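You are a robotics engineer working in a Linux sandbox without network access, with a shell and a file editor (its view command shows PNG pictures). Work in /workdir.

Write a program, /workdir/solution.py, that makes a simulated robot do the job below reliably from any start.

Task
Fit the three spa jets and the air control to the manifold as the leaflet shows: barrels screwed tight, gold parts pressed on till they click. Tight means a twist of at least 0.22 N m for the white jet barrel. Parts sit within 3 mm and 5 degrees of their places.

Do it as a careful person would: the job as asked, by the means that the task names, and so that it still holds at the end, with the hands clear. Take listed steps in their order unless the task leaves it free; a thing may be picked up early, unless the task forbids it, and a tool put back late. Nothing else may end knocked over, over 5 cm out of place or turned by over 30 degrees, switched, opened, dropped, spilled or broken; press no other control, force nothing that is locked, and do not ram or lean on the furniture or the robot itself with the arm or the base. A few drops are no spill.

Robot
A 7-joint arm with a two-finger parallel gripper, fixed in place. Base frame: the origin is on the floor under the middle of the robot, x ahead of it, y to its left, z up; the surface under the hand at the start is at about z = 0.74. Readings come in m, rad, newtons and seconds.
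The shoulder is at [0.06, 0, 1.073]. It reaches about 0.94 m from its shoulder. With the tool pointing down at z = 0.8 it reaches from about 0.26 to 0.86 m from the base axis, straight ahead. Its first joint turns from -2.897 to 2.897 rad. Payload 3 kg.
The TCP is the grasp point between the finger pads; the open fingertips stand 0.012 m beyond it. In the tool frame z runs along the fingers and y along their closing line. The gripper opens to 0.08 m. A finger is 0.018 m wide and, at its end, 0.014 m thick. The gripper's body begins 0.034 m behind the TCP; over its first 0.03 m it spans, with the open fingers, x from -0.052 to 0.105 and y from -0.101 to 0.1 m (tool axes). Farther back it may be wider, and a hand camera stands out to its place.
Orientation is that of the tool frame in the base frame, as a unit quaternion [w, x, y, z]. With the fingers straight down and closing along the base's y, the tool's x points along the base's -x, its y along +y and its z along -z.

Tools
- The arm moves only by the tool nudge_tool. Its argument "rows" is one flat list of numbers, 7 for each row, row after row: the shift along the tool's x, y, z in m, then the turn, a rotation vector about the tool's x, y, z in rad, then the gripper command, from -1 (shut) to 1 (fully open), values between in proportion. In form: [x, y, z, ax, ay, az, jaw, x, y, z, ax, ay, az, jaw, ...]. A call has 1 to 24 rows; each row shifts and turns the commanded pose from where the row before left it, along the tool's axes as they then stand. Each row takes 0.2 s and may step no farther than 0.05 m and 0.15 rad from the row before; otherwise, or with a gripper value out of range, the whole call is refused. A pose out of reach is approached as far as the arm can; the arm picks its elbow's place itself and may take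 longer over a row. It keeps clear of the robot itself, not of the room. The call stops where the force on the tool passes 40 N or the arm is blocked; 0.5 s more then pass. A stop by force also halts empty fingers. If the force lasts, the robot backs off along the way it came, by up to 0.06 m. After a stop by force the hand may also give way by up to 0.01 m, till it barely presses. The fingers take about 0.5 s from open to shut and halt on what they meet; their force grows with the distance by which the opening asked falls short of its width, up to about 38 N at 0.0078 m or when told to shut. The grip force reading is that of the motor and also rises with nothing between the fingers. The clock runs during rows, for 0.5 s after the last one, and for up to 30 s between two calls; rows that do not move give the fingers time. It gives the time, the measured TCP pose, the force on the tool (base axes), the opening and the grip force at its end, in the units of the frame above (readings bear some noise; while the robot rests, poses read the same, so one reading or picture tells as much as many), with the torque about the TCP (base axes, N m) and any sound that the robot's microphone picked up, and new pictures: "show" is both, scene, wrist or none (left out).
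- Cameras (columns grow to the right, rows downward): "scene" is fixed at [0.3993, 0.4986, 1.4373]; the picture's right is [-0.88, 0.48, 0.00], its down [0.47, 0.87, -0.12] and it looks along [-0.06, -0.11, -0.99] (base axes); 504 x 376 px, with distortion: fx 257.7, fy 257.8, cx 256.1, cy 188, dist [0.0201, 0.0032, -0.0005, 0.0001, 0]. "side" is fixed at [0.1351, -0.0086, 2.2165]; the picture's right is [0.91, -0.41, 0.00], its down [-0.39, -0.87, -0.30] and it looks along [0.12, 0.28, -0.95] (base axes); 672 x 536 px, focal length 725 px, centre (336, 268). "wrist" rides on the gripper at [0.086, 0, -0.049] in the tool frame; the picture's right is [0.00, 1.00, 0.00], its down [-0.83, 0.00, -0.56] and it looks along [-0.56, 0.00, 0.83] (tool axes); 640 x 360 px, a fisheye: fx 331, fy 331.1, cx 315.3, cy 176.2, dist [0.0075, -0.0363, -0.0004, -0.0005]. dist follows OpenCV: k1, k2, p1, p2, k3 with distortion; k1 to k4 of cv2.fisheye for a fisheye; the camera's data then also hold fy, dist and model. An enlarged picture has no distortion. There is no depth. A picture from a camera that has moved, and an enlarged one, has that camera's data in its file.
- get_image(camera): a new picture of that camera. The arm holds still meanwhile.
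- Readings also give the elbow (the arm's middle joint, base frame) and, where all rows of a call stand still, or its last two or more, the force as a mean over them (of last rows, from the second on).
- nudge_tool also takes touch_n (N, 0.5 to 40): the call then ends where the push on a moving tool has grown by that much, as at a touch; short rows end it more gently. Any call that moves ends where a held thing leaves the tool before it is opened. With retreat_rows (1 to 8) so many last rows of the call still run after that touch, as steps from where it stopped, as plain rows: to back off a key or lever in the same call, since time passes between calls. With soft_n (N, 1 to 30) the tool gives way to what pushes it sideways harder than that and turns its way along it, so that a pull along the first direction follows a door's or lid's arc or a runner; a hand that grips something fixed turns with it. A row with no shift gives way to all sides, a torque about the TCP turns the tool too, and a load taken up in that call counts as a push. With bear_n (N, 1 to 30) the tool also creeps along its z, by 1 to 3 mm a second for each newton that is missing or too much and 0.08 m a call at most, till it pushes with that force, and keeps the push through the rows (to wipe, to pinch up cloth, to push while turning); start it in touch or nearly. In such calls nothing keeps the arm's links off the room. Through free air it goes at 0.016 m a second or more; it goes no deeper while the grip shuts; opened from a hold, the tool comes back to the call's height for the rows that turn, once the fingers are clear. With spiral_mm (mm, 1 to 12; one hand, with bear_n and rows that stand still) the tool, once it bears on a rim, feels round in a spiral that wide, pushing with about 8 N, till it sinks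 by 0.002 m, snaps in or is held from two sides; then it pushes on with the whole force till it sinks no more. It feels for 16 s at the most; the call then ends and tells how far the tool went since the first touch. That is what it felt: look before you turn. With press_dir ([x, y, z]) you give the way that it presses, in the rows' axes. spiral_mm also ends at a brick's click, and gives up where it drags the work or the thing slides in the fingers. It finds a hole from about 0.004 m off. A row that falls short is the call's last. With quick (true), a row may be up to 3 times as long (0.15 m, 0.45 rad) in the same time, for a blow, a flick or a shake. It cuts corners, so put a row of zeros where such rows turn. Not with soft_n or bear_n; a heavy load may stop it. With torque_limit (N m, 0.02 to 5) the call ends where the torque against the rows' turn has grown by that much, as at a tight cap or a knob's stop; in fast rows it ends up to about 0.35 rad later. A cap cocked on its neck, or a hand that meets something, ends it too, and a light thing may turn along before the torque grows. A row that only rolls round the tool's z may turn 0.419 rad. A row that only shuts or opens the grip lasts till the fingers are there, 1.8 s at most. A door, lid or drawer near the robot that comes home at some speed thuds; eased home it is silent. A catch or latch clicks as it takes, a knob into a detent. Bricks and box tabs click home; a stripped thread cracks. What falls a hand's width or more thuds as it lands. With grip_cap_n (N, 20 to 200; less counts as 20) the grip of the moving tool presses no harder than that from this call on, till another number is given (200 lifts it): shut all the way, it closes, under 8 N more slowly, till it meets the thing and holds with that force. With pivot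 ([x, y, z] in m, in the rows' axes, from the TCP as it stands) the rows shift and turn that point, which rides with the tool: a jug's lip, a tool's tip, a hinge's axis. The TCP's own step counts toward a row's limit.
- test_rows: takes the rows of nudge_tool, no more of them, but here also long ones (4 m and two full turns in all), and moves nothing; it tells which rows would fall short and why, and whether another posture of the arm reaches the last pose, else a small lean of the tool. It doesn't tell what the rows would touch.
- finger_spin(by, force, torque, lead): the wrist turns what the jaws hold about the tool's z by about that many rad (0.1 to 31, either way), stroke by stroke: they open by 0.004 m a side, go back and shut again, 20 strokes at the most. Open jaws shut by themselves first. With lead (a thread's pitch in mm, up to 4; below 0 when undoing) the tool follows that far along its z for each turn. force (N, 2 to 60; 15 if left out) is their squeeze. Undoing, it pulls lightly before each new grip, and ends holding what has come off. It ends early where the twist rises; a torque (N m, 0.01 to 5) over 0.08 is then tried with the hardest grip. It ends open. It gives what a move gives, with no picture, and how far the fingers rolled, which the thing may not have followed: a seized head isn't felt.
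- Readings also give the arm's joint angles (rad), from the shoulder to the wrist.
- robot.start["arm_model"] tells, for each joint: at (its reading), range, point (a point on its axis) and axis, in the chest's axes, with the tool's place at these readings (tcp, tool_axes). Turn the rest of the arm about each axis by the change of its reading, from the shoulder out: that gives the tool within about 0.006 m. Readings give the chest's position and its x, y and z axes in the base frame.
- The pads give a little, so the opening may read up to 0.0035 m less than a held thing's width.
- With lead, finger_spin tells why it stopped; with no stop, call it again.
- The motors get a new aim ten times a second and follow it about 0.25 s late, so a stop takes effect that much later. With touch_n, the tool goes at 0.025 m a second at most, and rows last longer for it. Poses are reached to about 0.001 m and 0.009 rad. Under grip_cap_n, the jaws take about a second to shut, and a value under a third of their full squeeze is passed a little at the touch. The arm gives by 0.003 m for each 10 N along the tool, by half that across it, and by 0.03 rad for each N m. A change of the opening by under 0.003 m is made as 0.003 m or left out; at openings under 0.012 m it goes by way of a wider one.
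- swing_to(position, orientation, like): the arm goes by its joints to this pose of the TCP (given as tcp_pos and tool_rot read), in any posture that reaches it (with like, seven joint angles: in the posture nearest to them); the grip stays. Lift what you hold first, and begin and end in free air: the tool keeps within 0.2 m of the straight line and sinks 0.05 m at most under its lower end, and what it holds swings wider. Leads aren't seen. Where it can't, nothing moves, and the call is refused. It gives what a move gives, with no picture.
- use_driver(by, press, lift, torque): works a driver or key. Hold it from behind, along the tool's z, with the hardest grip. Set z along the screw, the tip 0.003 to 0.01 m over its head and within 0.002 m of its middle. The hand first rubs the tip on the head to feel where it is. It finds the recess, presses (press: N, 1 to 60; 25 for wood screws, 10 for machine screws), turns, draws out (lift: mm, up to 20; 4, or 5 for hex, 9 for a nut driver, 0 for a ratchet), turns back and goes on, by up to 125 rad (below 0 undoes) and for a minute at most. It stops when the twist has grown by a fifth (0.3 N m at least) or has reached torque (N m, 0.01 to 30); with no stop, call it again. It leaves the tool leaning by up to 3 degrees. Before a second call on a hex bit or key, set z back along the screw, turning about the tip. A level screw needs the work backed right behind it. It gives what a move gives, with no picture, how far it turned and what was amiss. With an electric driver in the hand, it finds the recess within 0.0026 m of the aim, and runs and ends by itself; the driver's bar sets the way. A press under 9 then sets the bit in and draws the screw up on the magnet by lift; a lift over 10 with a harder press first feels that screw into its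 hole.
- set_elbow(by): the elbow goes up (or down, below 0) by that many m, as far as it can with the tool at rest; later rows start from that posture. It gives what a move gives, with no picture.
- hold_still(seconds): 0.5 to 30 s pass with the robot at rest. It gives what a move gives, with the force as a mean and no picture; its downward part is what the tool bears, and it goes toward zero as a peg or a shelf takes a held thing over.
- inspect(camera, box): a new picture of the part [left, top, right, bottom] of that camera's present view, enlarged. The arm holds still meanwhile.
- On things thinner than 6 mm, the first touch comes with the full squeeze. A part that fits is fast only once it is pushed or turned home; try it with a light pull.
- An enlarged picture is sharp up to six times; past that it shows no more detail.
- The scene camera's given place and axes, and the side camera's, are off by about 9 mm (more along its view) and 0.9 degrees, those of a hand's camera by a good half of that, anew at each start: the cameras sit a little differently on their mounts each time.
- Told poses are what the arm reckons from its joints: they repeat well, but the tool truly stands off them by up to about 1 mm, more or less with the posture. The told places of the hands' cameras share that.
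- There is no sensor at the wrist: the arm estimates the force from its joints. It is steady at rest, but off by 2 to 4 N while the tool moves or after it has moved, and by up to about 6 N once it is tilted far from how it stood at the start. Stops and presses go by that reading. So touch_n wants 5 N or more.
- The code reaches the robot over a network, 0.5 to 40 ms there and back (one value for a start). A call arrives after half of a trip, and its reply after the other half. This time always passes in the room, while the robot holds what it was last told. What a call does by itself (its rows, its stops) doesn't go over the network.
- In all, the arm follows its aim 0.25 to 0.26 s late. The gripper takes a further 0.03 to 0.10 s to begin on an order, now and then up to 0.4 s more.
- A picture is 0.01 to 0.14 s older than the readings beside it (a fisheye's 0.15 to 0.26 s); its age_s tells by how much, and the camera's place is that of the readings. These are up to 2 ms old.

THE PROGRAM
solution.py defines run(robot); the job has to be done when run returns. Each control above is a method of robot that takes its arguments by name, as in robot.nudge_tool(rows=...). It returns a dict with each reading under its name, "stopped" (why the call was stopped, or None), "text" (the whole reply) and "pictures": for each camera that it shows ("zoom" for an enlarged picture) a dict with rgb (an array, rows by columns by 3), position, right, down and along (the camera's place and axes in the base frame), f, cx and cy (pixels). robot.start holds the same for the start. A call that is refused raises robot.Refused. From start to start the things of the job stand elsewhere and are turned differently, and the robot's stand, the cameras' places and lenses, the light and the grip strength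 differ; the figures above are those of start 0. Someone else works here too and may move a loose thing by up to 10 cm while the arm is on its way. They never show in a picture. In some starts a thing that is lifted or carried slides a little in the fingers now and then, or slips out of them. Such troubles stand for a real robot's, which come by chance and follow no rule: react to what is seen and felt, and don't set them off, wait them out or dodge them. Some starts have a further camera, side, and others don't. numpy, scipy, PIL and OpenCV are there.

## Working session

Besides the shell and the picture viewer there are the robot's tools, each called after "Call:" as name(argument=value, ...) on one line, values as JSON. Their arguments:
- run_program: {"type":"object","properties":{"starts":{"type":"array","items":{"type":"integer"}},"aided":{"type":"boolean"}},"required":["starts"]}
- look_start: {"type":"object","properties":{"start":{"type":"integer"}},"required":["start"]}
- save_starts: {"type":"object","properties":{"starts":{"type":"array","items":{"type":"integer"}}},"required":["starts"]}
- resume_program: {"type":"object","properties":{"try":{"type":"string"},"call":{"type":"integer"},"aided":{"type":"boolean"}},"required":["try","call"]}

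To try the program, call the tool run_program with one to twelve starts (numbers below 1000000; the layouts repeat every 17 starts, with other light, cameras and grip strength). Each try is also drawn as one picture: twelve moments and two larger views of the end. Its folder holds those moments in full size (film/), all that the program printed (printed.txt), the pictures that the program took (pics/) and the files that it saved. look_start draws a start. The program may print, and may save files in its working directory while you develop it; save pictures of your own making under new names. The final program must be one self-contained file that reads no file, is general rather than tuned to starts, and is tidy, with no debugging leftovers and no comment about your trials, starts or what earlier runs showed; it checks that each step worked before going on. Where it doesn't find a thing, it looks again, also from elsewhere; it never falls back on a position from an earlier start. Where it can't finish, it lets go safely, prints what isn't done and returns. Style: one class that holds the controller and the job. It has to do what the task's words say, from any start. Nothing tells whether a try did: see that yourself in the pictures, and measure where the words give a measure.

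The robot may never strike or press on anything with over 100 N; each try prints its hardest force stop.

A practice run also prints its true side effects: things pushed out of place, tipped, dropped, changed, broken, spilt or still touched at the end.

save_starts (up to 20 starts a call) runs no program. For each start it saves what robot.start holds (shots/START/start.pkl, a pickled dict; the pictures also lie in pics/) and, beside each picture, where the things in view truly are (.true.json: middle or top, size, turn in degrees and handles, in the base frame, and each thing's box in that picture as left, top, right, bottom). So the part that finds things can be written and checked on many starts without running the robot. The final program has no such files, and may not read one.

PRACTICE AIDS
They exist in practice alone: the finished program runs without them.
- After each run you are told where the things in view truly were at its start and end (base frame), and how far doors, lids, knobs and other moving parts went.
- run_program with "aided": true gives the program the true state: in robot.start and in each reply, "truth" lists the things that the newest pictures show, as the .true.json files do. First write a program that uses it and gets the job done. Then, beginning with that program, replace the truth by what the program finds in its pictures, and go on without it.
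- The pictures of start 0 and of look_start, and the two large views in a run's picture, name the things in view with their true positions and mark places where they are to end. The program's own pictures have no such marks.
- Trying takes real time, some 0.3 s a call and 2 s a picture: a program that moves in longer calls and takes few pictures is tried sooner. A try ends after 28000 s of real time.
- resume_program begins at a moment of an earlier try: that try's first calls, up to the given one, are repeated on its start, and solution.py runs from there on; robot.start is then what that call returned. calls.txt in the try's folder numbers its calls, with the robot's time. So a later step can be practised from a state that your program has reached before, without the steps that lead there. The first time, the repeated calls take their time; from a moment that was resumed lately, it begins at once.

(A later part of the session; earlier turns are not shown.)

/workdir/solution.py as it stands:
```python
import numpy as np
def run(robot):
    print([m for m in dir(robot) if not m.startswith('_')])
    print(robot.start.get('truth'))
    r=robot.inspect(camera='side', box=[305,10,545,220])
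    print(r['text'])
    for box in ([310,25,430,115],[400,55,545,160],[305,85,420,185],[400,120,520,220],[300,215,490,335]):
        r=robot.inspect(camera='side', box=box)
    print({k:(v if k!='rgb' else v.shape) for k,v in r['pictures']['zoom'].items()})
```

View /workdir/runs/002_start0/pics/001_zoom.png

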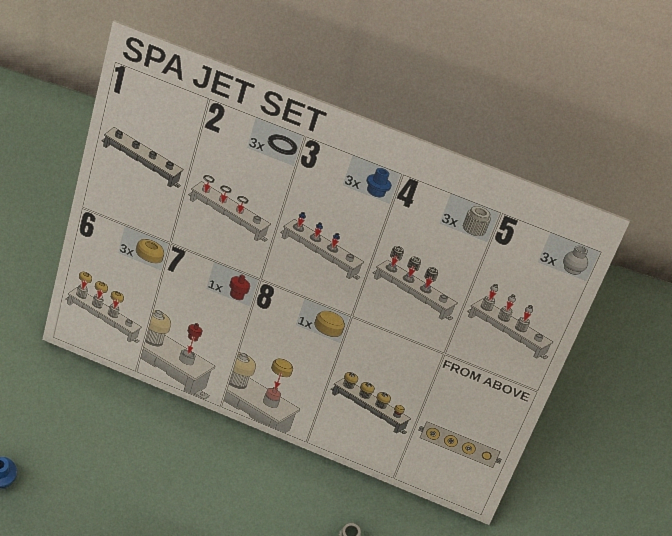

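View /workdir/runs/002_start0/pics/006_zoom.png

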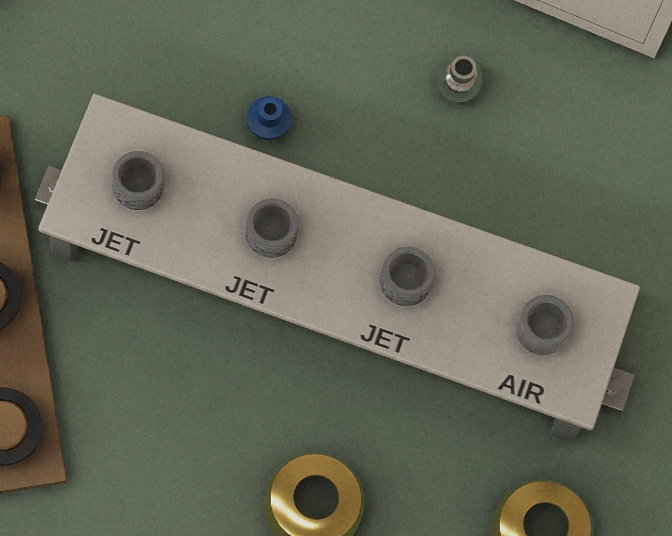

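View /workdir/runs/002_start0/film.png

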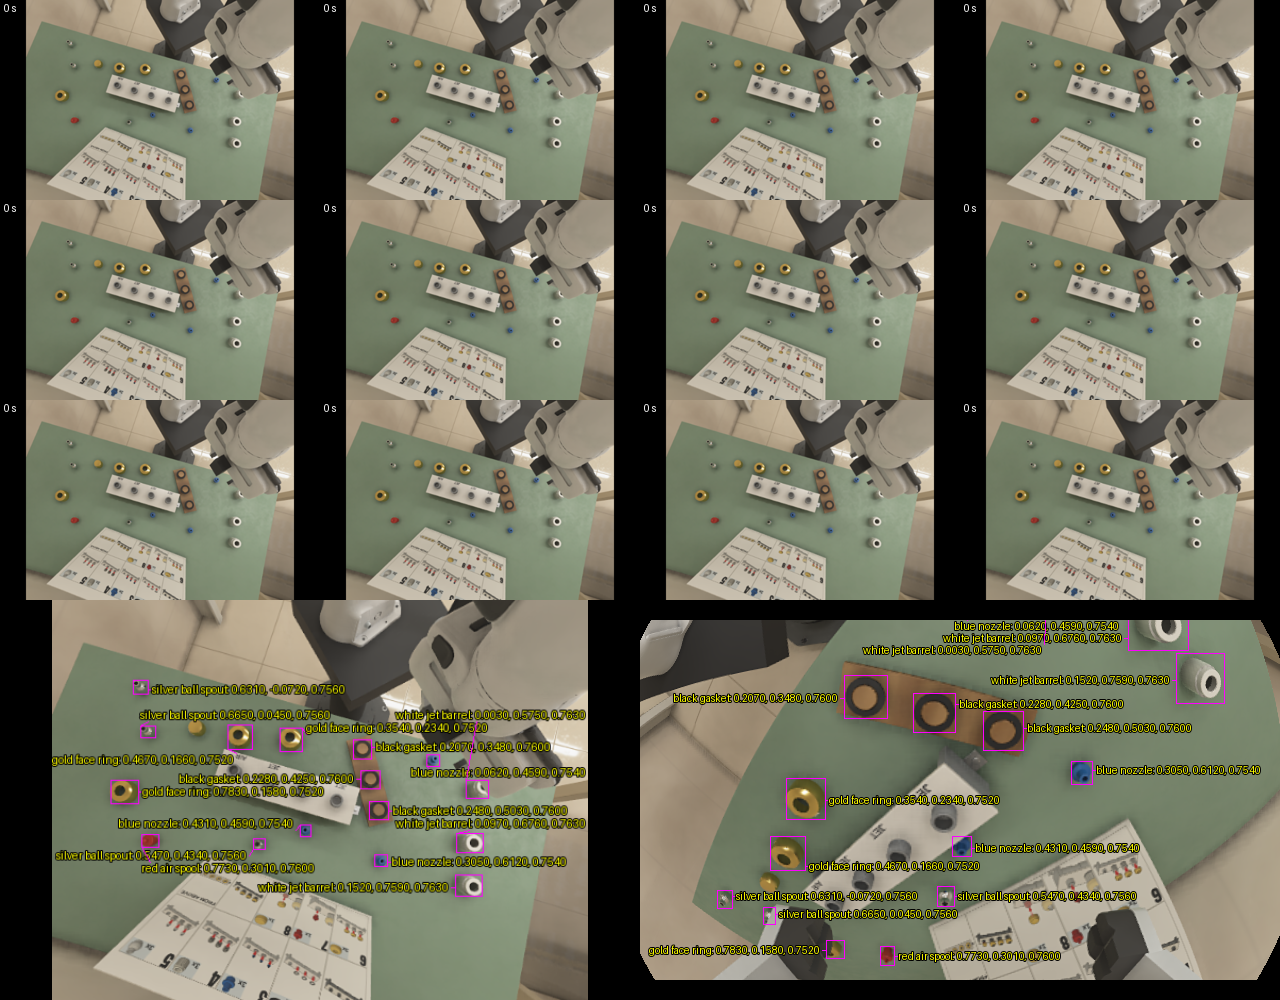

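```bash
mkdir -p /workdir/dev; cd /workdir; cat > dev/base.py <<'E'
import numpy as np, cv2, time, pickle
from scipy.spatial.transform import Rotation as Rot
np.set_printoptions(precision=4, suppress=True, linewidth=200)
CAM_P=np.array([0.086,0,-0.049])
def down(yaw, pitch=0.0):
    c,s=np.cos(yaw),np.sin(yaw)
    R=np.array([[-c,-s,0],[-s,c,0],[0,0,-1.0]])
    return R@Rot.from_rotvec([0,pitch,0]).as_matrix()
class B:
    def __init__(s,robot):
        s.robot=robot; s.jaw=1.0; s.take(robot.start)
    def take(s,r):
        s.r=r
        if 'tcp_pos' in r:
            s.p=np.array(r['tcp_pos']); q=r['tool_rot']; s.R=Rot.from_quat([q[1],q[2],q[3],q[0]]).as_matrix()
            s.q=np.array(r['joint angles'])
        return r
    def rows(s,way,step=0.045,turn=0.14):
        p,R=s.p,s.R; out=[]
        for (p1,R1) in way:
            p1=np.array(p1,float); rv=Rot.from_matrix(R.T@R1).as_rotvec()
            n=int(max(1,np.ceil(np.linalg.norm(p1-p)/step),np.ceil(np.linalg.norm(rv)/turn)))
            d=(p1-p)/n; dR=Rot.from_rotvec(rv/n).as_matrix()
            for i in range(n):
                out.append(list(R.T@d)+list(rv/n)+[s.jaw]); R=R@dR
            p=p1
        return out
    def send(s,rows,**k):
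        for i in range(0,len(rows),24):
            r=s.take(s.robot.nudge_tool(rows=[float(v) for row in rows[i:i+24] for v in row],**k))
            if r['stopped']: print('STOP',r['stopped']); break
        return r
    def go(s,p,R=None,step=0.045,**k):
        R=s.R if R is None else R
        r=s.send(s.rows([(p,R)],step),**k)
        e=s.p-p
        if np.linalg.norm(e)>0.002: print('off',e)
        return r
    def grip(s,j,**k):
        s.jaw=j
        return s.send([[0,0,0,0,0,0,j]],**k)
    def campose(s,target,yaw,pitch,dist):
        R=down(yaw,pitch); al=R@np.array([-0.56,0,0.83]); 
        return np.array(target)-al*dist-R@CAM_P,R
    def zoom(s,cx=315,cy=176,k=3):
        w,h=640/k,360/k
        return s.robot.inspect(camera='wrist',box=[int(cx-w/2),int(cy-h/2),int(cx+w/2),int(cy+h/2)])
    def log(s,t):
        print(t,'p',s.p,'F',s.r.get('force'),'T',s.r.get('ft_torque'),'w',s.r.get('grip_width'),'gf',s.r.get('gripper_force'),'t',s.r.get('time'))
        known=('time','tcp_pos','tool_rot','force','ft_torque','grip_width','gripper_force','joint angles','elbow','chest')
        for l in s.r['text'].split('\n'):
            if not l.startswith(known): print('    >',l)
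E
cat > dev/e1.py <<'E'
def run(robot):
    b=B(robot)
    # leaflet
    p,R=b.campose([0.60,0.62,0.86],0.98,-0.25,0.36)
    print(p)
    b.go([0.3,0.35,1.07],down(0.98))
    b.go(p,R,show='wrist'); b.log('leaf')
    r=b.zoom(k=1.0); print(r['text']); print({k:(v if k!='rgb' else v.shape) for k,v in r['pictures']['zoom'].items()})
    for cy in (110,230):
        for cx in (190,315,440): b.zoom(cx,cy,3.5)
    b.go([0.3,0.35,1.07],down(0.98))
E
cat dev/base.py dev/e1.py > solution.py
```

```text
(no output)
```

Call:
run_program(starts=[0])

```text
start 0: the program crashed; ended at 4 s after 3 calls; force stops 0; side effects: none; picture: runs/003_start0/film.png
truly, at the start (base frame, m): black gasket middle [0.207, 0.348, 0.76], turned -15.0 degrees; blue nozzle middle [0.062, 0.459, 0.754], turned -35.0 degrees; silver ball spout middle [0.665, 0.045, 0.756], turned -129.0 degrees; black gasket middle [0.228, 0.425, 0.76], turned -15.0 degrees; blue nozzle middle [0.431, 0.459, 0.754], turned -23.0 degrees; silver ball spout middle [0.631, -0.072, 0.756], turned -118.0 degrees; black gasket middle [0.248, 0.503, 0.76], turned -15.0 degrees; blue nozzle middle [0.305, 0.612, 0.754], turned 34.0 degrees; silver ball spout middle [0.547, 0.434, 0.756], turned -144.0 degrees; red air spool middle [0.773, 0.301, 0.76], turned 47.0 degrees; white jet barrel middle [0.097, 0.676, 0.763], turned -88.0 degrees; gold face ring middle [0.354, 0.234, 0.752], turned 128.0 degrees; white jet barrel middle [0.003, 0.575, 0.763], turned -66.0 degrees; gold face ring middle [0.467, 0.166, 0.752], turned -51.0 degrees; white jet barrel middle [0.152, 0.759, 0.763], turned -80.0 degrees; gold face ring middle [0.783, 0.158, 0.752], turned 145.0 degrees
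truly, at the end (base frame, m): black gasket middle [0.207, 0.348, 0.76], turned -15.0 degrees; blue nozzle middle [0.062, 0.459, 0.754], turned -35.0 degrees; silver ball spout middle [0.665, 0.045, 0.756], turned -129.0 degrees; black gasket middle [0.228, 0.425, 0.76], turned -15.0 degrees; blue nozzle middle [0.431, 0.459, 0.754], turned -23.0 degrees; silver ball spout middle [0.631, -0.072, 0.756], turned -118.0 degrees; black gasket middle [0.248, 0.503, 0.76], turned -15.0 degrees; blue nozzle middle [0.305, 0.612, 0.754], turned 34.0 degrees; silver ball spout middle [0.547, 0.434, 0.756], turned -144.0 degrees; red air spool middle [0.773, 0.301, 0.76], turned 47.0 degrees; white jet barrel middle [0.097, 0.676, 0.763], turned -88.0 degrees; gold face ring middle [0.354, 0.234, 0.752], turned 128.0 degrees; white jet barrel middle [0.003, 0.575, 0.763], turned -66.0 degrees; gold face ring middle [0.467, 0.166, 0.752], turned -51.0 degrees; white jet barrel middle [0.152, 0.759, 0.763], turned -80.0 degrees; gold face ring middle [0.783, 0.158, 0.752], turned 145.0 degrees
[0.5032 0.4757 1.0734]
leaf p [0.5033 0.4764 1.0739] F [-0.3, 1.8, 0.1] T [-0.32, -0.03, -0.18] w 0.08 gf 0.0 t 3.9
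    > joints allow a turn about the tool's z of: [2.443, -3.316]
Traceback (most recent call last):
  File "solution.py", line 60, in run
    r=b.zoom(k=1.0); print(r['text']); print({k:(v if k!='rgb' else v.shape) for k,v in r['pictures']['zoom'].items()})
  File "solution.py", line 47, in zoom
    return s.robot.inspect(camera='wrist',box=[int(cx-w/2),int(cy-h/2),int(cx+w/2),int(cy+h/2)])
           ~~~~~~~~~~~~~~~^^^^^^^^^^^^^^^^^^^^^^^^^^^^^^^^^^^^^^^^^^^^^^^^^^^^^^^^^^^^^^^^^^^^^^
Refused: -5 is not a number from 0 to 640
```

```bash
cd /workdir; python3 - <<'E'
s=open('dev/base.py').read()
s=s.replace("box=[int(cx-w/2),int(cy-h/2),int(cx+w/2),int(cy+h/2)]","box=[max(0,int(cx-w/2)),max(0,int(cy-h/2)),min(640,int(cx+w/2)),min(360,int(cy+h/2))]")
open('dev/base.py','w').write(s)
E
cat > dev/e1.py <<'E'
def run(robot):
    b=B(robot)
    p,R=b.campose([0.60,0.62,0.86],0.98,-0.25,0.36)
    b.go([0.3,0.35,1.07],down(0.98))
    b.go(p,R,show='wrist'); b.log('leaf')
    r=b.zoom(k=1.0); print(r['text']); print({k:(v if k!='rgb' else v.shape) for k,v in r['pictures']['zoom'].items()})
    for cy in (110,230):
        for cx in (190,315,440): b.zoom(cx,cy,3.5)
    b.go([0.3,0.35,1.07],down(0.98))
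E
cat dev/base.py dev/e1.py > solution.py
```

```text
(no output)
```

Call:
run_program(starts=[0], aided=true)

```text
start 0: the program ran to its end; ended at 6 s after 10 calls; force stops 0; side effects: none; picture: runs/004_start0/film.png
truly, at the start (base frame, m): black gasket middle [0.207, 0.348, 0.76], turned -15.0 degrees; blue nozzle middle [0.062, 0.459, 0.754], turned -35.0 degrees; silver ball spout middle [0.665, 0.045, 0.756], turned -129.0 degrees; black gasket middle [0.228, 0.425, 0.76], turned -15.0 degrees; blue nozzle middle [0.431, 0.459, 0.754], turned -23.0 degrees; silver ball spout middle [0.631, -0.072, 0.756], turned -118.0 degrees; black gasket middle [0.248, 0.503, 0.76], turned -15.0 degrees; blue nozzle middle [0.305, 0.612, 0.754], turned 34.0 degrees; silver ball spout middle [0.547, 0.434, 0.756], turned -144.0 degrees; red air spool middle [0.773, 0.301, 0.76], turned 47.0 degrees; white jet barrel middle [0.097, 0.676, 0.763], turned -88.0 degrees; gold face ring middle [0.354, 0.234, 0.752], turned 128.0 degrees; white jet barrel middle [0.003, 0.575, 0.763], turned -66.0 degrees; gold face ring middle [0.467, 0.166, 0.752], turned -51.0 degrees; white jet barrel middle [0.152, 0.759, 0.763], turned -80.0 degrees; gold face ring middle [0.783, 0.158, 0.752], turned 145.0 degrees
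truly, at the end (base frame, m): black gasket middle [0.207, 0.348, 0.76], turned -15.0 degrees; blue nozzle middle [0.062, 0.459, 0.754], turned -35.0 degrees; silver ball spout middle [0.665, 0.045, 0.756], turned -129.0 degrees; black gasket middle [0.228, 0.425, 0.76], turned -15.0 degrees; blue nozzle middle [0.431, 0.459, 0.754], turned -23.0 degrees; silver ball spout middle [0.631, -0.072, 0.756], turned -118.0 degrees; black gasket middle [0.248, 0.503, 0.76], turned -15.0 degrees; blue nozzle middle [0.305, 0.612, 0.754], turned 34.0 degrees; silver ball spout middle [0.547, 0.434, 0.756], turned -144.0 degrees; red air spool middle [0.773, 0.301, 0.76], turned 47.0 degrees; white jet barrel middle [0.097, 0.676, 0.763], turned -88.0 degrees; gold face ring middle [0.354, 0.234, 0.752], turned 128.0 degrees; white jet barrel middle [0.003, 0.575, 0.763], turned -66.0 degrees; gold face ring middle [0.467, 0.166, 0.752], turned -51.0 degrees; white jet barrel middle [0.152, 0.759, 0.763], turned -80.0 degrees; gold face ring middle [0.783, 0.158, 0.752], turned 145.0 degrees
leaf p [0.5038 0.4749 1.0736] F [0.0, 1.6, 0.6] T [-0.38, 0.03, -0.24] w 0.08 gf 0.0 t 3.9
    > joints allow a turn about the tool's z of: [2.443, -3.491]
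0.45 times; it has an f, cx and cy of its own
{'position': array([0.45  , 0.3954, 1.099 ]), 'right': array([-0.8308,  0.5565, -0.0043]), 'down': array([0.3681, 0.5553, 0.7457]), 'along': array([ 0.4174,  0.618 , -0.6663]), 'f': 149.2, 'cx': 319.8, 'cy': 319.8, 'age_s': 0.199, 'rgb': (640, 640, 3)}
off [-0.0013  0.001  -0.0012]
```

```bash
cd /workdir; ls runs/004*/pics
```

```text
000_scene.json
000_scene.png
000_side.json
000_side.png
000_wrist.json
000_wrist.png
002_wrist.json
002_wrist.png
003_zoom.json
003_zoom.png
004_zoom.json
004_zoom.png
005_zoom.json
005_zoom.png
006_zoom.json
006_zoom.png
007_zoom.json
007_zoom.png
008_zoom.json
008_zoom.png
009_zoom.json
009_zoom.png
```

```bash
cd /workdir; cat > dev/mont.py <<'E'
import sys
from PIL import Image, ImageDraw
out=sys.argv[1]; cols=int(sys.argv[2]); sz=int(sys.argv[3]); fs=sys.argv[4:]
ims=[Image.open(f).convert('RGB') for f in fs]
h=max(int(sz*im.height/im.width) for im in ims)
M=Image.new('RGB',(sz*cols,h*((len(ims)+cols-1)//cols)))
for j,im in enumerate(ims):
    im=im.resize((sz,int(sz*im.height/im.width)),Image.LANCZOS)
    ImageDraw.Draw(im).text((3,3),fs[j].split('/')[-1],fill=(255,255,0))
    M.paste(im,((j%cols)*sz,(j//cols)*h))
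M.save(out)
E
python3 dev/mont.py pics/a.png 3 640 runs/004*/pics/00[4-9]_zoom.png; cat runs/004*/pics/00[2-5]*.json
```

```text
{"position": [0.45, 0.3953, 1.099], "right": [-0.8309, 0.5565, -0.0042], "down": [0.3682, 0.5554, 0.7457], "along": [0.4173, 0.618, -0.6664], "f": 331.0, "cx": 315.3, "cy": 176.2, "fy": 331.1, "dist": [0.0075, -0.0363, -0.0004, -0.0005], "model": "fisheye", "age_s": 0.189}{"position": [0.45, 0.3954, 1.099], "right": [-0.8308, 0.5565, -0.0043], "down": [0.3681, 0.5553, 0.7457], "along": [0.4174, 0.618, -0.6663], "f": 149.2, "cx": 319.8, "cy": 319.8, "age_s": 0.199}{"position": [0.45, 0.3954, 1.0989], "right": [-0.8308, 0.5566, -0.0043], "down": [0.3681, 0.5553, 0.7458], "along": [0.4175, 0.618, -0.6662], "f": 889.7, "cx": 732.4, "cy": 539.4, "age_s": 0.176}{"position": [0.4501, 0.3957, 1.0987], "right": [-0.8306, 0.5568, -0.0046], "down": [0.3681, 0.5552, 0.7459], "along": [0.4179, 0.6178, -0.6661], "f": 1077.9, "cx": 323.0, "cy": 551.2, "age_s": 0.183}
```

View /workdir/pics/a.png

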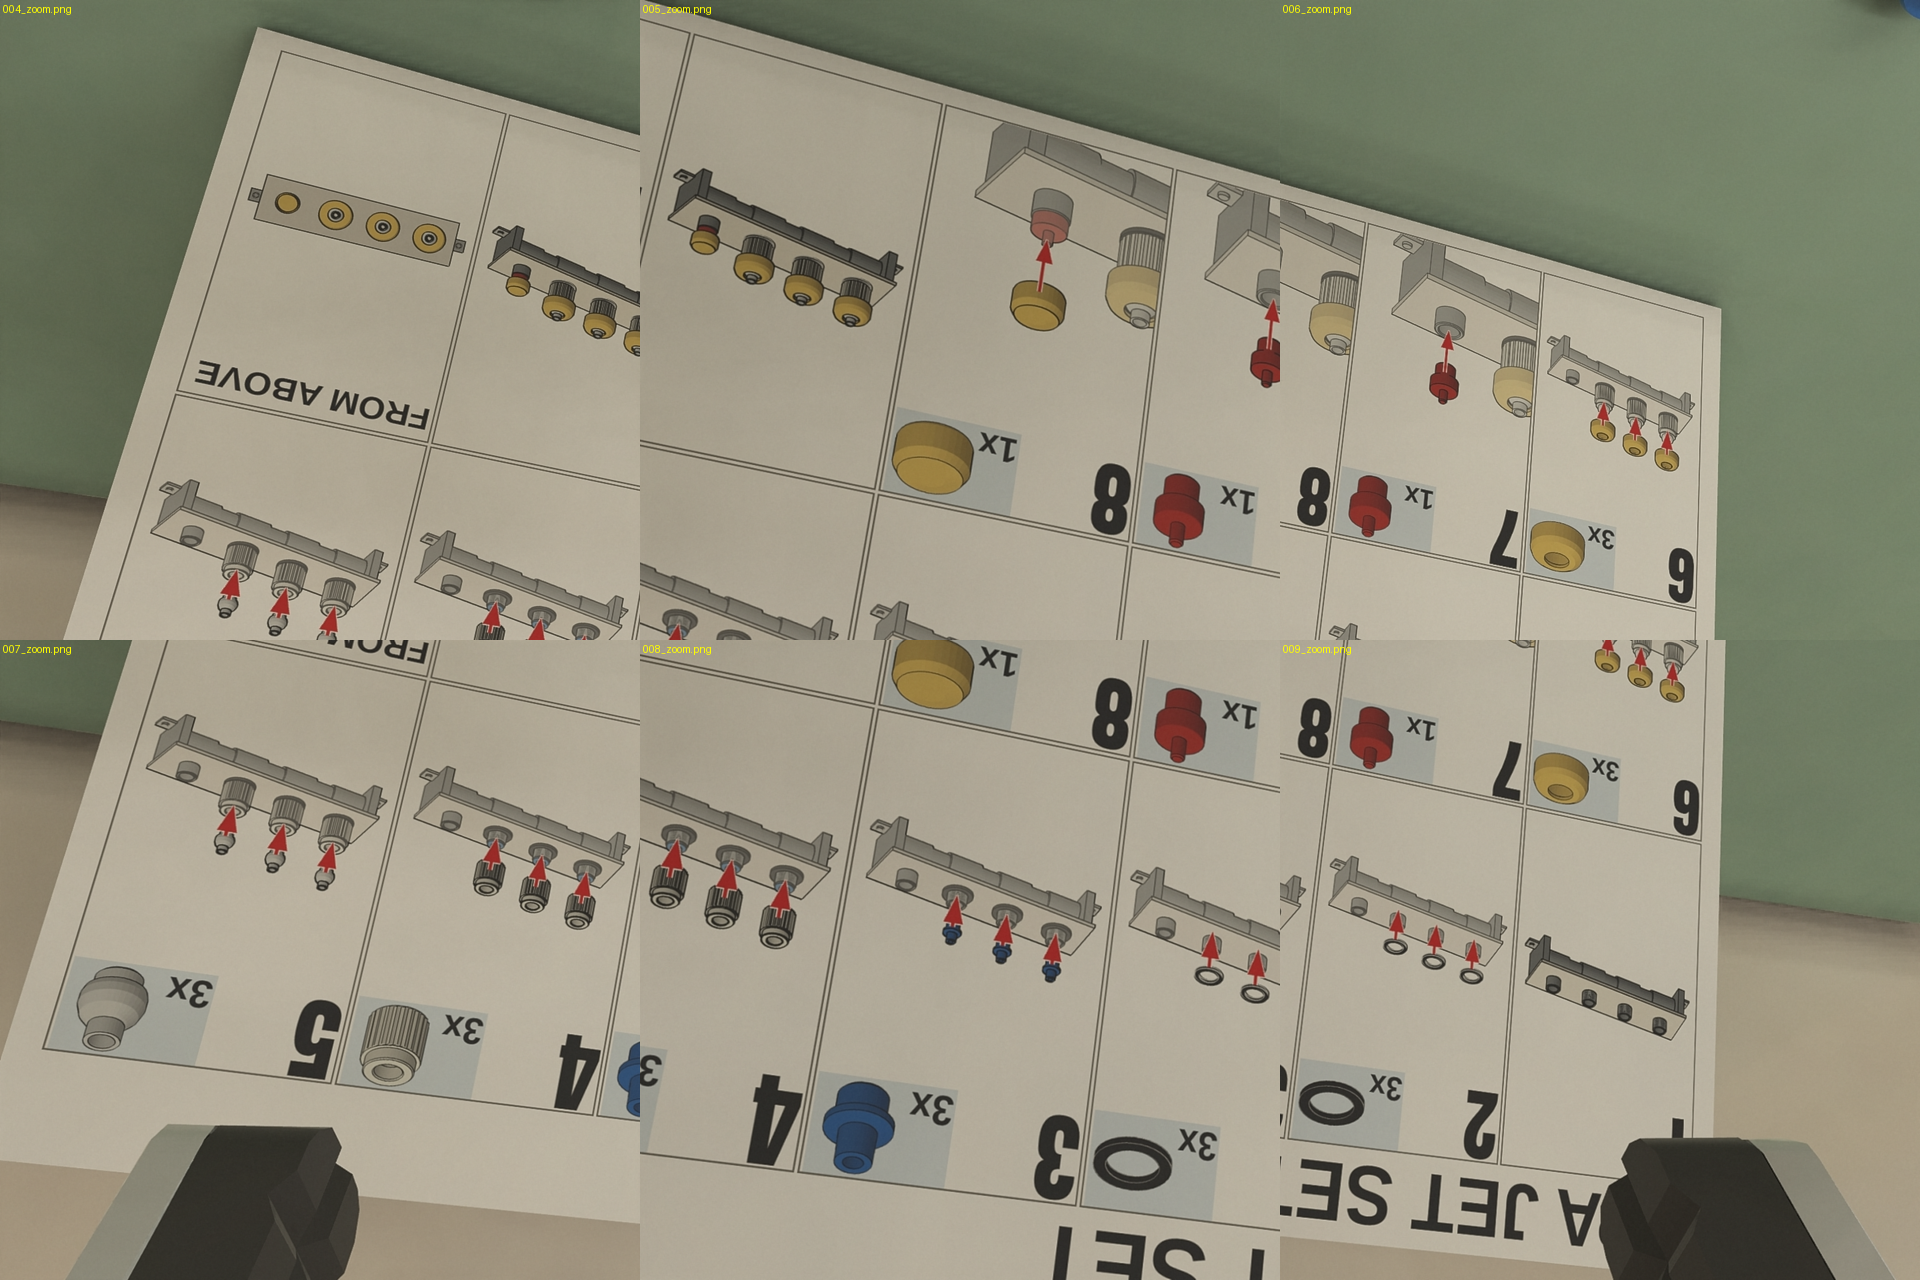

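```bash
cd /workdir; cat > dev/e2.py <<'E'
def proj(b,P):
    pc=b.p+b.R@CAM_P; d=b.R.T@(np.array(P)-pc)
    x,y,z=d[1],d@[-0.83,0,-0.56],d@[-0.56,0,0.83]
    th=np.arctan2(np.hypot(x,y),z); r=np.hypot(x,y)+1e-9
    return 315+331*th*x/r,176+331*th*y/r
def zoomat(b,P,half):
    u,v=proj(b,P)
    return b.robot.inspect(camera='wrist',box=[int(u-half),int(v-half),int(u+half),int(v+half)])
def run(robot):
    b=B(robot)
    T=[('barrel',[0.097,0.676,0.763],1.2),('gasket',[0.248,0.503,0.76],1.9),('nozzle',[0.305,0.612,0.754],0.9),('port',[0.345,0.44,0.81],0.98),('air',[0.54,0.29,0.81],0.6),
       ('ring',[0.467,0.166,0.752],0.0),('cap',[0.565,0.09,0.75],0.0),('spout',[0.665,0.045,0.756],-0.4),('spool',[0.773,0.301,0.76],0.3)]
    for n,P,yaw in T:
        for pitch,dist,half in ((0.0,0.2,55),(-0.55,0.25,55)):
            p,R=b.campose(P,yaw,pitch,dist)
            b.go(p,R); b.log(n)
            robot.hold_still(seconds=0.5)
            zoomat(b,P,half)
        b.go(b.p+[0,0,0.08])
E
cat dev/base.py dev/e2.py > solution.py
```

```text
(no output)
```

Call:
run_program(starts=[0], aided=true)

```text
start 0: the program ran to its end; ended at 64 s after 63 calls; force stops 0; side effects: none; picture: runs/005_start0/film.png
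truly, at the start (base frame, m): black gasket middle [0.207, 0.348, 0.76], turned -15.0 degrees; blue nozzle middle [0.062, 0.459, 0.754], turned -35.0 degrees; silver ball spout middle [0.665, 0.045, 0.756], turned -129.0 degrees; black gasket middle [0.228, 0.425, 0.76], turned -15.0 degrees; blue nozzle middle [0.431, 0.459, 0.754], turned -23.0 degrees; silver ball spout middle [0.631, -0.072, 0.756], turned -118.0 degrees; black gasket middle [0.248, 0.503, 0.76], turned -15.0 degrees; blue nozzle middle [0.305, 0.612, 0.754], turned 34.0 degrees; silver ball spout middle [0.547, 0.434, 0.756], turned -144.0 degrees; red air spool middle [0.773, 0.301, 0.76], turned 47.0 degrees; white jet barrel middle [0.097, 0.676, 0.763], turned -88.0 degrees; gold face ring middle [0.354, 0.234, 0.752], turned 128.0 degrees; white jet barrel middle [0.003, 0.575, 0.763], turned -66.0 degrees; gold face ring middle [0.467, 0.166, 0.752], turned -51.0 degrees; white jet barrel middle [0.152, 0.759, 0.763], turned -80.0 degrees; gold face ring middle [0.783, 0.158, 0.752], turned 145.0 degrees
truly, at the end (base frame, m): black gasket middle [0.207, 0.348, 0.76], turned -15.0 degrees; blue nozzle middle [0.062, 0.459, 0.754], turned -35.0 degrees; silver ball spout middle [0.665, 0.045, 0.756], turned -129.0 degrees; black gasket middle [0.228, 0.425, 0.76], turned -15.0 degrees; blue nozzle middle [0.431, 0.459, 0.754], turned -23.0 degrees; silver ball spout middle [0.631, -0.072, 0.756], turned -118.0 degrees; black gasket middle [0.248, 0.503, 0.76], turned -15.0 degrees; blue nozzle middle [0.305, 0.612, 0.754], turned 34.0 degrees; silver ball spout middle [0.547, 0.434, 0.756], turned -144.0 degrees; red air spool middle [0.773, 0.301, 0.76], turned 47.0 degrees;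 white jet barrel middle [0.097, 0.676, 0.763], turned -88.0 degrees; gold face ring middle [0.354, 0.234, 0.752], turned 128.0 degrees; white jet barrel middle [0.003, 0.575, 0.763], turned -66.0 degrees; gold face ring middle [0.467, 0.166, 0.752], turned -51.0 degrees; white jet barrel middle [0.152, 0.759, 0.763], turned -80.0 degrees; gold face ring middle [0.783, 0.158, 0.752], turned 145.0 degrees
 F [2.2, 0.1, 1.0] T [-0.24, 0.34, 0.26] w 0.08 gf 0.2 t 11.8
    > joints allow a turn about the tool's z of: [4.189, -1.396]
nozzle p [0.2897 0.5924 0.8725] F [-0.2, -0.6, 1.1] T [-0.11, 0.09, -0.07] w 0.08 gf 0.1 t 16.0
    > joints allow a turn about the tool's z of: [2.269, -4.538]
nozzle p [0.2247 0.5103 0.8607] F [-0.4, 0.3, -0.4] T [0.03, 0.26, 0.01] w 0.08 gf 0.1 t 18.4
    > joints allow a turn about the tool's z of: [2.967, -5.585]
port p [0.3313 0.4181 0.9271] F [0.4, 0.2, 1.8] T [-0.02, 0.05, -0.17] w 0.08 gf 0.1 t 21.7
    > joints allow a turn about the tool's z of: [2.618, -3.491]
port p [0.2733 0.333  0.9167] F [1.2, 0.2, -0.2] T [-0.25, 0.49, -0.02] w 0.08 gf 0.1 t 25.2
    > joints allow a turn about the tool's z of: [3.142, -2.094]
air p [0.5195 0.275  0.9273] F [0.3, -0.5, 0.8] T [-0.09, 0.06, -0.16] w 0.08 gf 0.1 t 29.0
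    > joints allow a turn about the tool's z of: [2.793, -3.491]
air p [0.4323 0.2184 0.9169] F [2.0, -0.6, -0.5] T [0.04, 0.28, -0.03] w 0.08 gf 0.1 t 31.4
    > joints allow a turn about the tool's z of: [3.316, -3.84]
ring p [0.4417 0.1661 0.8689] F [0.5, -2.6, 0.1] T [0.18, 0.16, -0.09] w 0.08 gf 0.0 t 35.0
    > joints allow a turn about the tool's z of: [1.571, -4.014]
off [0.0243 0.0007 0.0028]
ring p [0.3624 0.1667 0.8617] F [0.1, -0.8, 1.2] T [0.19, 0.07, -0.04] w 0.08 gf 0.1 t 37.9
    > out of reach, approached as far as the arm can: row 4 (row 4: joint 7 at its end (1 is at the shoulder); short by 0.025 m and 0.14 rad)
    > joints allow a turn about the tool's z of: [0.0, -5.76]
cap p [0.5404 0.0901 0.8681] F [0.6, 0.4, 1.8] T [-0.14, 0.15, -0.22] w 0.08 gf 0.1 t 41.7
    > joints allow a turn about the tool's z of: [2.618, -3.84]
cap p [0.4356 0.0914 0.8569] F [1.0, -0.6, -0.6] T [0.11, 0.3, -0.26] w 0.08 gf 0.1 t 44.2
    > joints allow a turn about the tool's z of: [1.92, -4.538]
spout p [0.6418 0.0543 0.8741] F [-1.6, 0.2, 2.2] T [-0.12, -0.05, -0.13] w 0.08 gf 0.1 t 52.2
    > joints allow a turn about the tool's z of: [2.269, -4.014]
spout p [0.5459 0.096  0.8617] F [0.1, 0.2, -0.7] T [0.07, 0.16, -0.11] w 0.08 gf 0.0 t 55.3
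    > joints allow a turn about the tool's z of: [2.443, -5.76]
spool p [0.7486 0.294  0.8771] F [0.6, -1.1, -0.5] T [0.15, 0.1, -0.01] w 0.08 gf 0.0 t 59.4
    > joints allow a turn about the tool's z of: [2.269, -3.491]
spool p [0.6504 0.2628 0.866 ] F [0.8, -0.2, -1.2] T [-0.02, 0.17, -0.03] w 0.08 gf 0.0 t 62.0
    > joints allow a turn about the tool's z of: [2.967, -2.967]
```

```bash
cd /workdir; ls runs/005*/pics; cat runs/005*/printed.txt; python3 dev/mont.py pics/a.png 3 640 $(ls runs/005*/pics/*_zoom.png | head -6);python3 dev/mont.py pics/b.png 3 640 $(ls runs/005*/pics/*_zoom.png | tail -12 | head -6);python3 dev/mont.py pics/c.png 3 640 $(ls runs/005*/pics/*_zoom.png | tail -6)
```

```text
000_scene.json
000_scene.png
000_side.json
000_side.png
000_wrist.json
000_wrist.png
003_zoom.json
003_zoom.png
007_zoom.json
007_zoom.png
012_zoom.json
012_zoom.png
015_zoom.json
015_zoom.png
020_zoom.json
020_zoom.png
023_zoom.json
023_zoom.png
028_zoom.json
028_zoom.png
031_zoom.json
031_zoom.png
036_zoom.json
036_zoom.png
040_zoom.json
040_zoom.png
044_zoom.json
044_zoom.png
048_zoom.json
048_zoom.png
052_zoom.json
052_zoom.png
056_zoom.json
056_zoom.png
061_zoom.json
061_zoom.png
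064_zoom.json
064_zoom.png
069_zoom.json
069_zoom.png
073_zoom.json
073_zoom.png
barrel p [0.0872 0.6521 0.8796] F [0.9, -0.1, 0.5] T [-0.29, 0.0, -0.1] w 0.08 gf 0.1 t 2.6
    > joints allow a turn about the tool's z of: [2.094, -4.538]
barrel p [0.0507 0.555  0.871 ] F [0.3, 0.9, 1.4] T [-0.34, 0.25, -0.01] w 0.08 gf 0.1 t 5.4
    > joints allow a turn about the tool's z of: [0.698, -5.411]
gasket p [0.2557 0.4781 0.8766] F [-0.8, 0.0, 0.1] T [0.05, -0.25, -0.08] w 0.08 gf 0.0 t 9.4
    > joints allow a turn about the tool's z of: [3.316, -2.967]
gasket p [0.2893 0.3806 0.868 ] F [2.2, 0.1, 1.0] T [-0.24, 0.34, 0.26] w 0.08 gf 0.2 t 11.8
    > joints allow a turn about the tool's z of: [4.189, -1.396]
nozzle p [0.2897 0.5924 0.8725] F [-0.2, -0.6, 1.1] T [-0.11, 0.09, -0.07] w 0.08 gf 0.1 t 16.0
    > joints allow a turn about the tool's z of: [2.269, -4.538]
nozzle p [0.2247 0.5103 0.8607] F [-0.4, 0.3, -0.4] T [0.03, 0.26, 0.01] w 0.08 gf 0.1 t 18.4
    > joints allow a turn about the tool's z of: [2.967, -5.585]
port p [0.3313 0.4181 0.9271] F [0.4, 0.2, 1.8] T [-0.02, 0.05, -0.17] w 0.08 gf 0.1 t 21.7
    > joints allow a turn about the tool's z of: [2.618, -3.491]
port p [0.2733 0.333  0.9167] F [1.2, 0.2, -0.2] T [-0.25, 0.49, -0.02] w 0.08 gf 0.1 t 25.2
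    > joints allow a turn about the tool's z of: [3.142, -2.094]
air p [0.5195 0.275  0.9273] F [0.3, -0.5, 0.8] T [-0.09, 0.06, -0.16] w 0.08 gf 0.1 t 29.0
    > joints allow a turn about the tool's z of: [2.793, -3.491]
air p [0.4323 0.2184 0.9169] F [2.0, -0.6, -0.5] T [0.04, 0.28, -0.03] w 0.08 gf 0.1 t 31.4
    > joints allow a turn about the tool's z of: [3.316, -3.84]
ring p [0.4417 0.1661 0.8689] F [0.5, -2.6, 0.1] T [0.18, 0.16, -0.09] w 0.08 gf 0.0 t 35.0
    > joints allow a turn about the tool's z of: [1.571, -4.014]
off [0.0243 0.0007 0.0028]
ring p [0.3624 0.1667 0.8617] F [0.1, -0.8, 1.2] T [0.19, 0.07, -0.04] w 0.08 gf 0.1 t 37.9
    > out of reach, approached as far as the arm can: row 4 (row 4: joint 7 at its end (1 is at the shoulder); short by 0.025 m and 0.14 rad)
    > joints allow a turn about the tool's z of: [0.0, -5.76]
cap p [0.5404 0.0901 0.8681] F [0.6, 0.4, 1.8] T [-0.14, 0.15, -0.22] w 0.08 gf 0.1 t 41.7
    > joints allow a turn about the tool's z of: [2.618, -3.84]
cap p [0.4356 0.0914 0.8569] F [1.0, -0.6, -0.6] T [0.11, 0.3, -0.26] w 0.08 gf 0.1 t 44.2
    > joints allow a turn about the tool's z of: [1.92, -4.538]
spout p [0.6418 0.0543 0.8741] F [-1.6, 0.2, 2.2] T [-0.12, -0.05, -0.13] w 0.08 gf 0.1 t 52.2
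    > joints allow a turn about the tool's z of: [2.269, -4.014]
spout p [0.5459 0.096  0.8617] F [0.1, 0.2, -0.7] T [0.07, 0.16, -0.11] w 0.08 gf 0.0 t 55.3
    > joints allow a turn about the tool's z of: [2.443, -5.76]
spool p [0.7486 0.294  0.8771] F [0.6, -1.1, -0.5] T [0.15, 0.1, -0.01] w 0.08 gf 0.0 t 59.4
    > joints allow a turn about the tool's z of: [2.269, -3.491]
spool p [0.6504 0.2628 0.866 ] F [0.8, -0.2, -1.2] T [-0.02, 0.17, -0.03] w 0.08 gf 0.0 t 62.0
    > joints allow a turn about the tool's z of: [2.967, -2.967]
```

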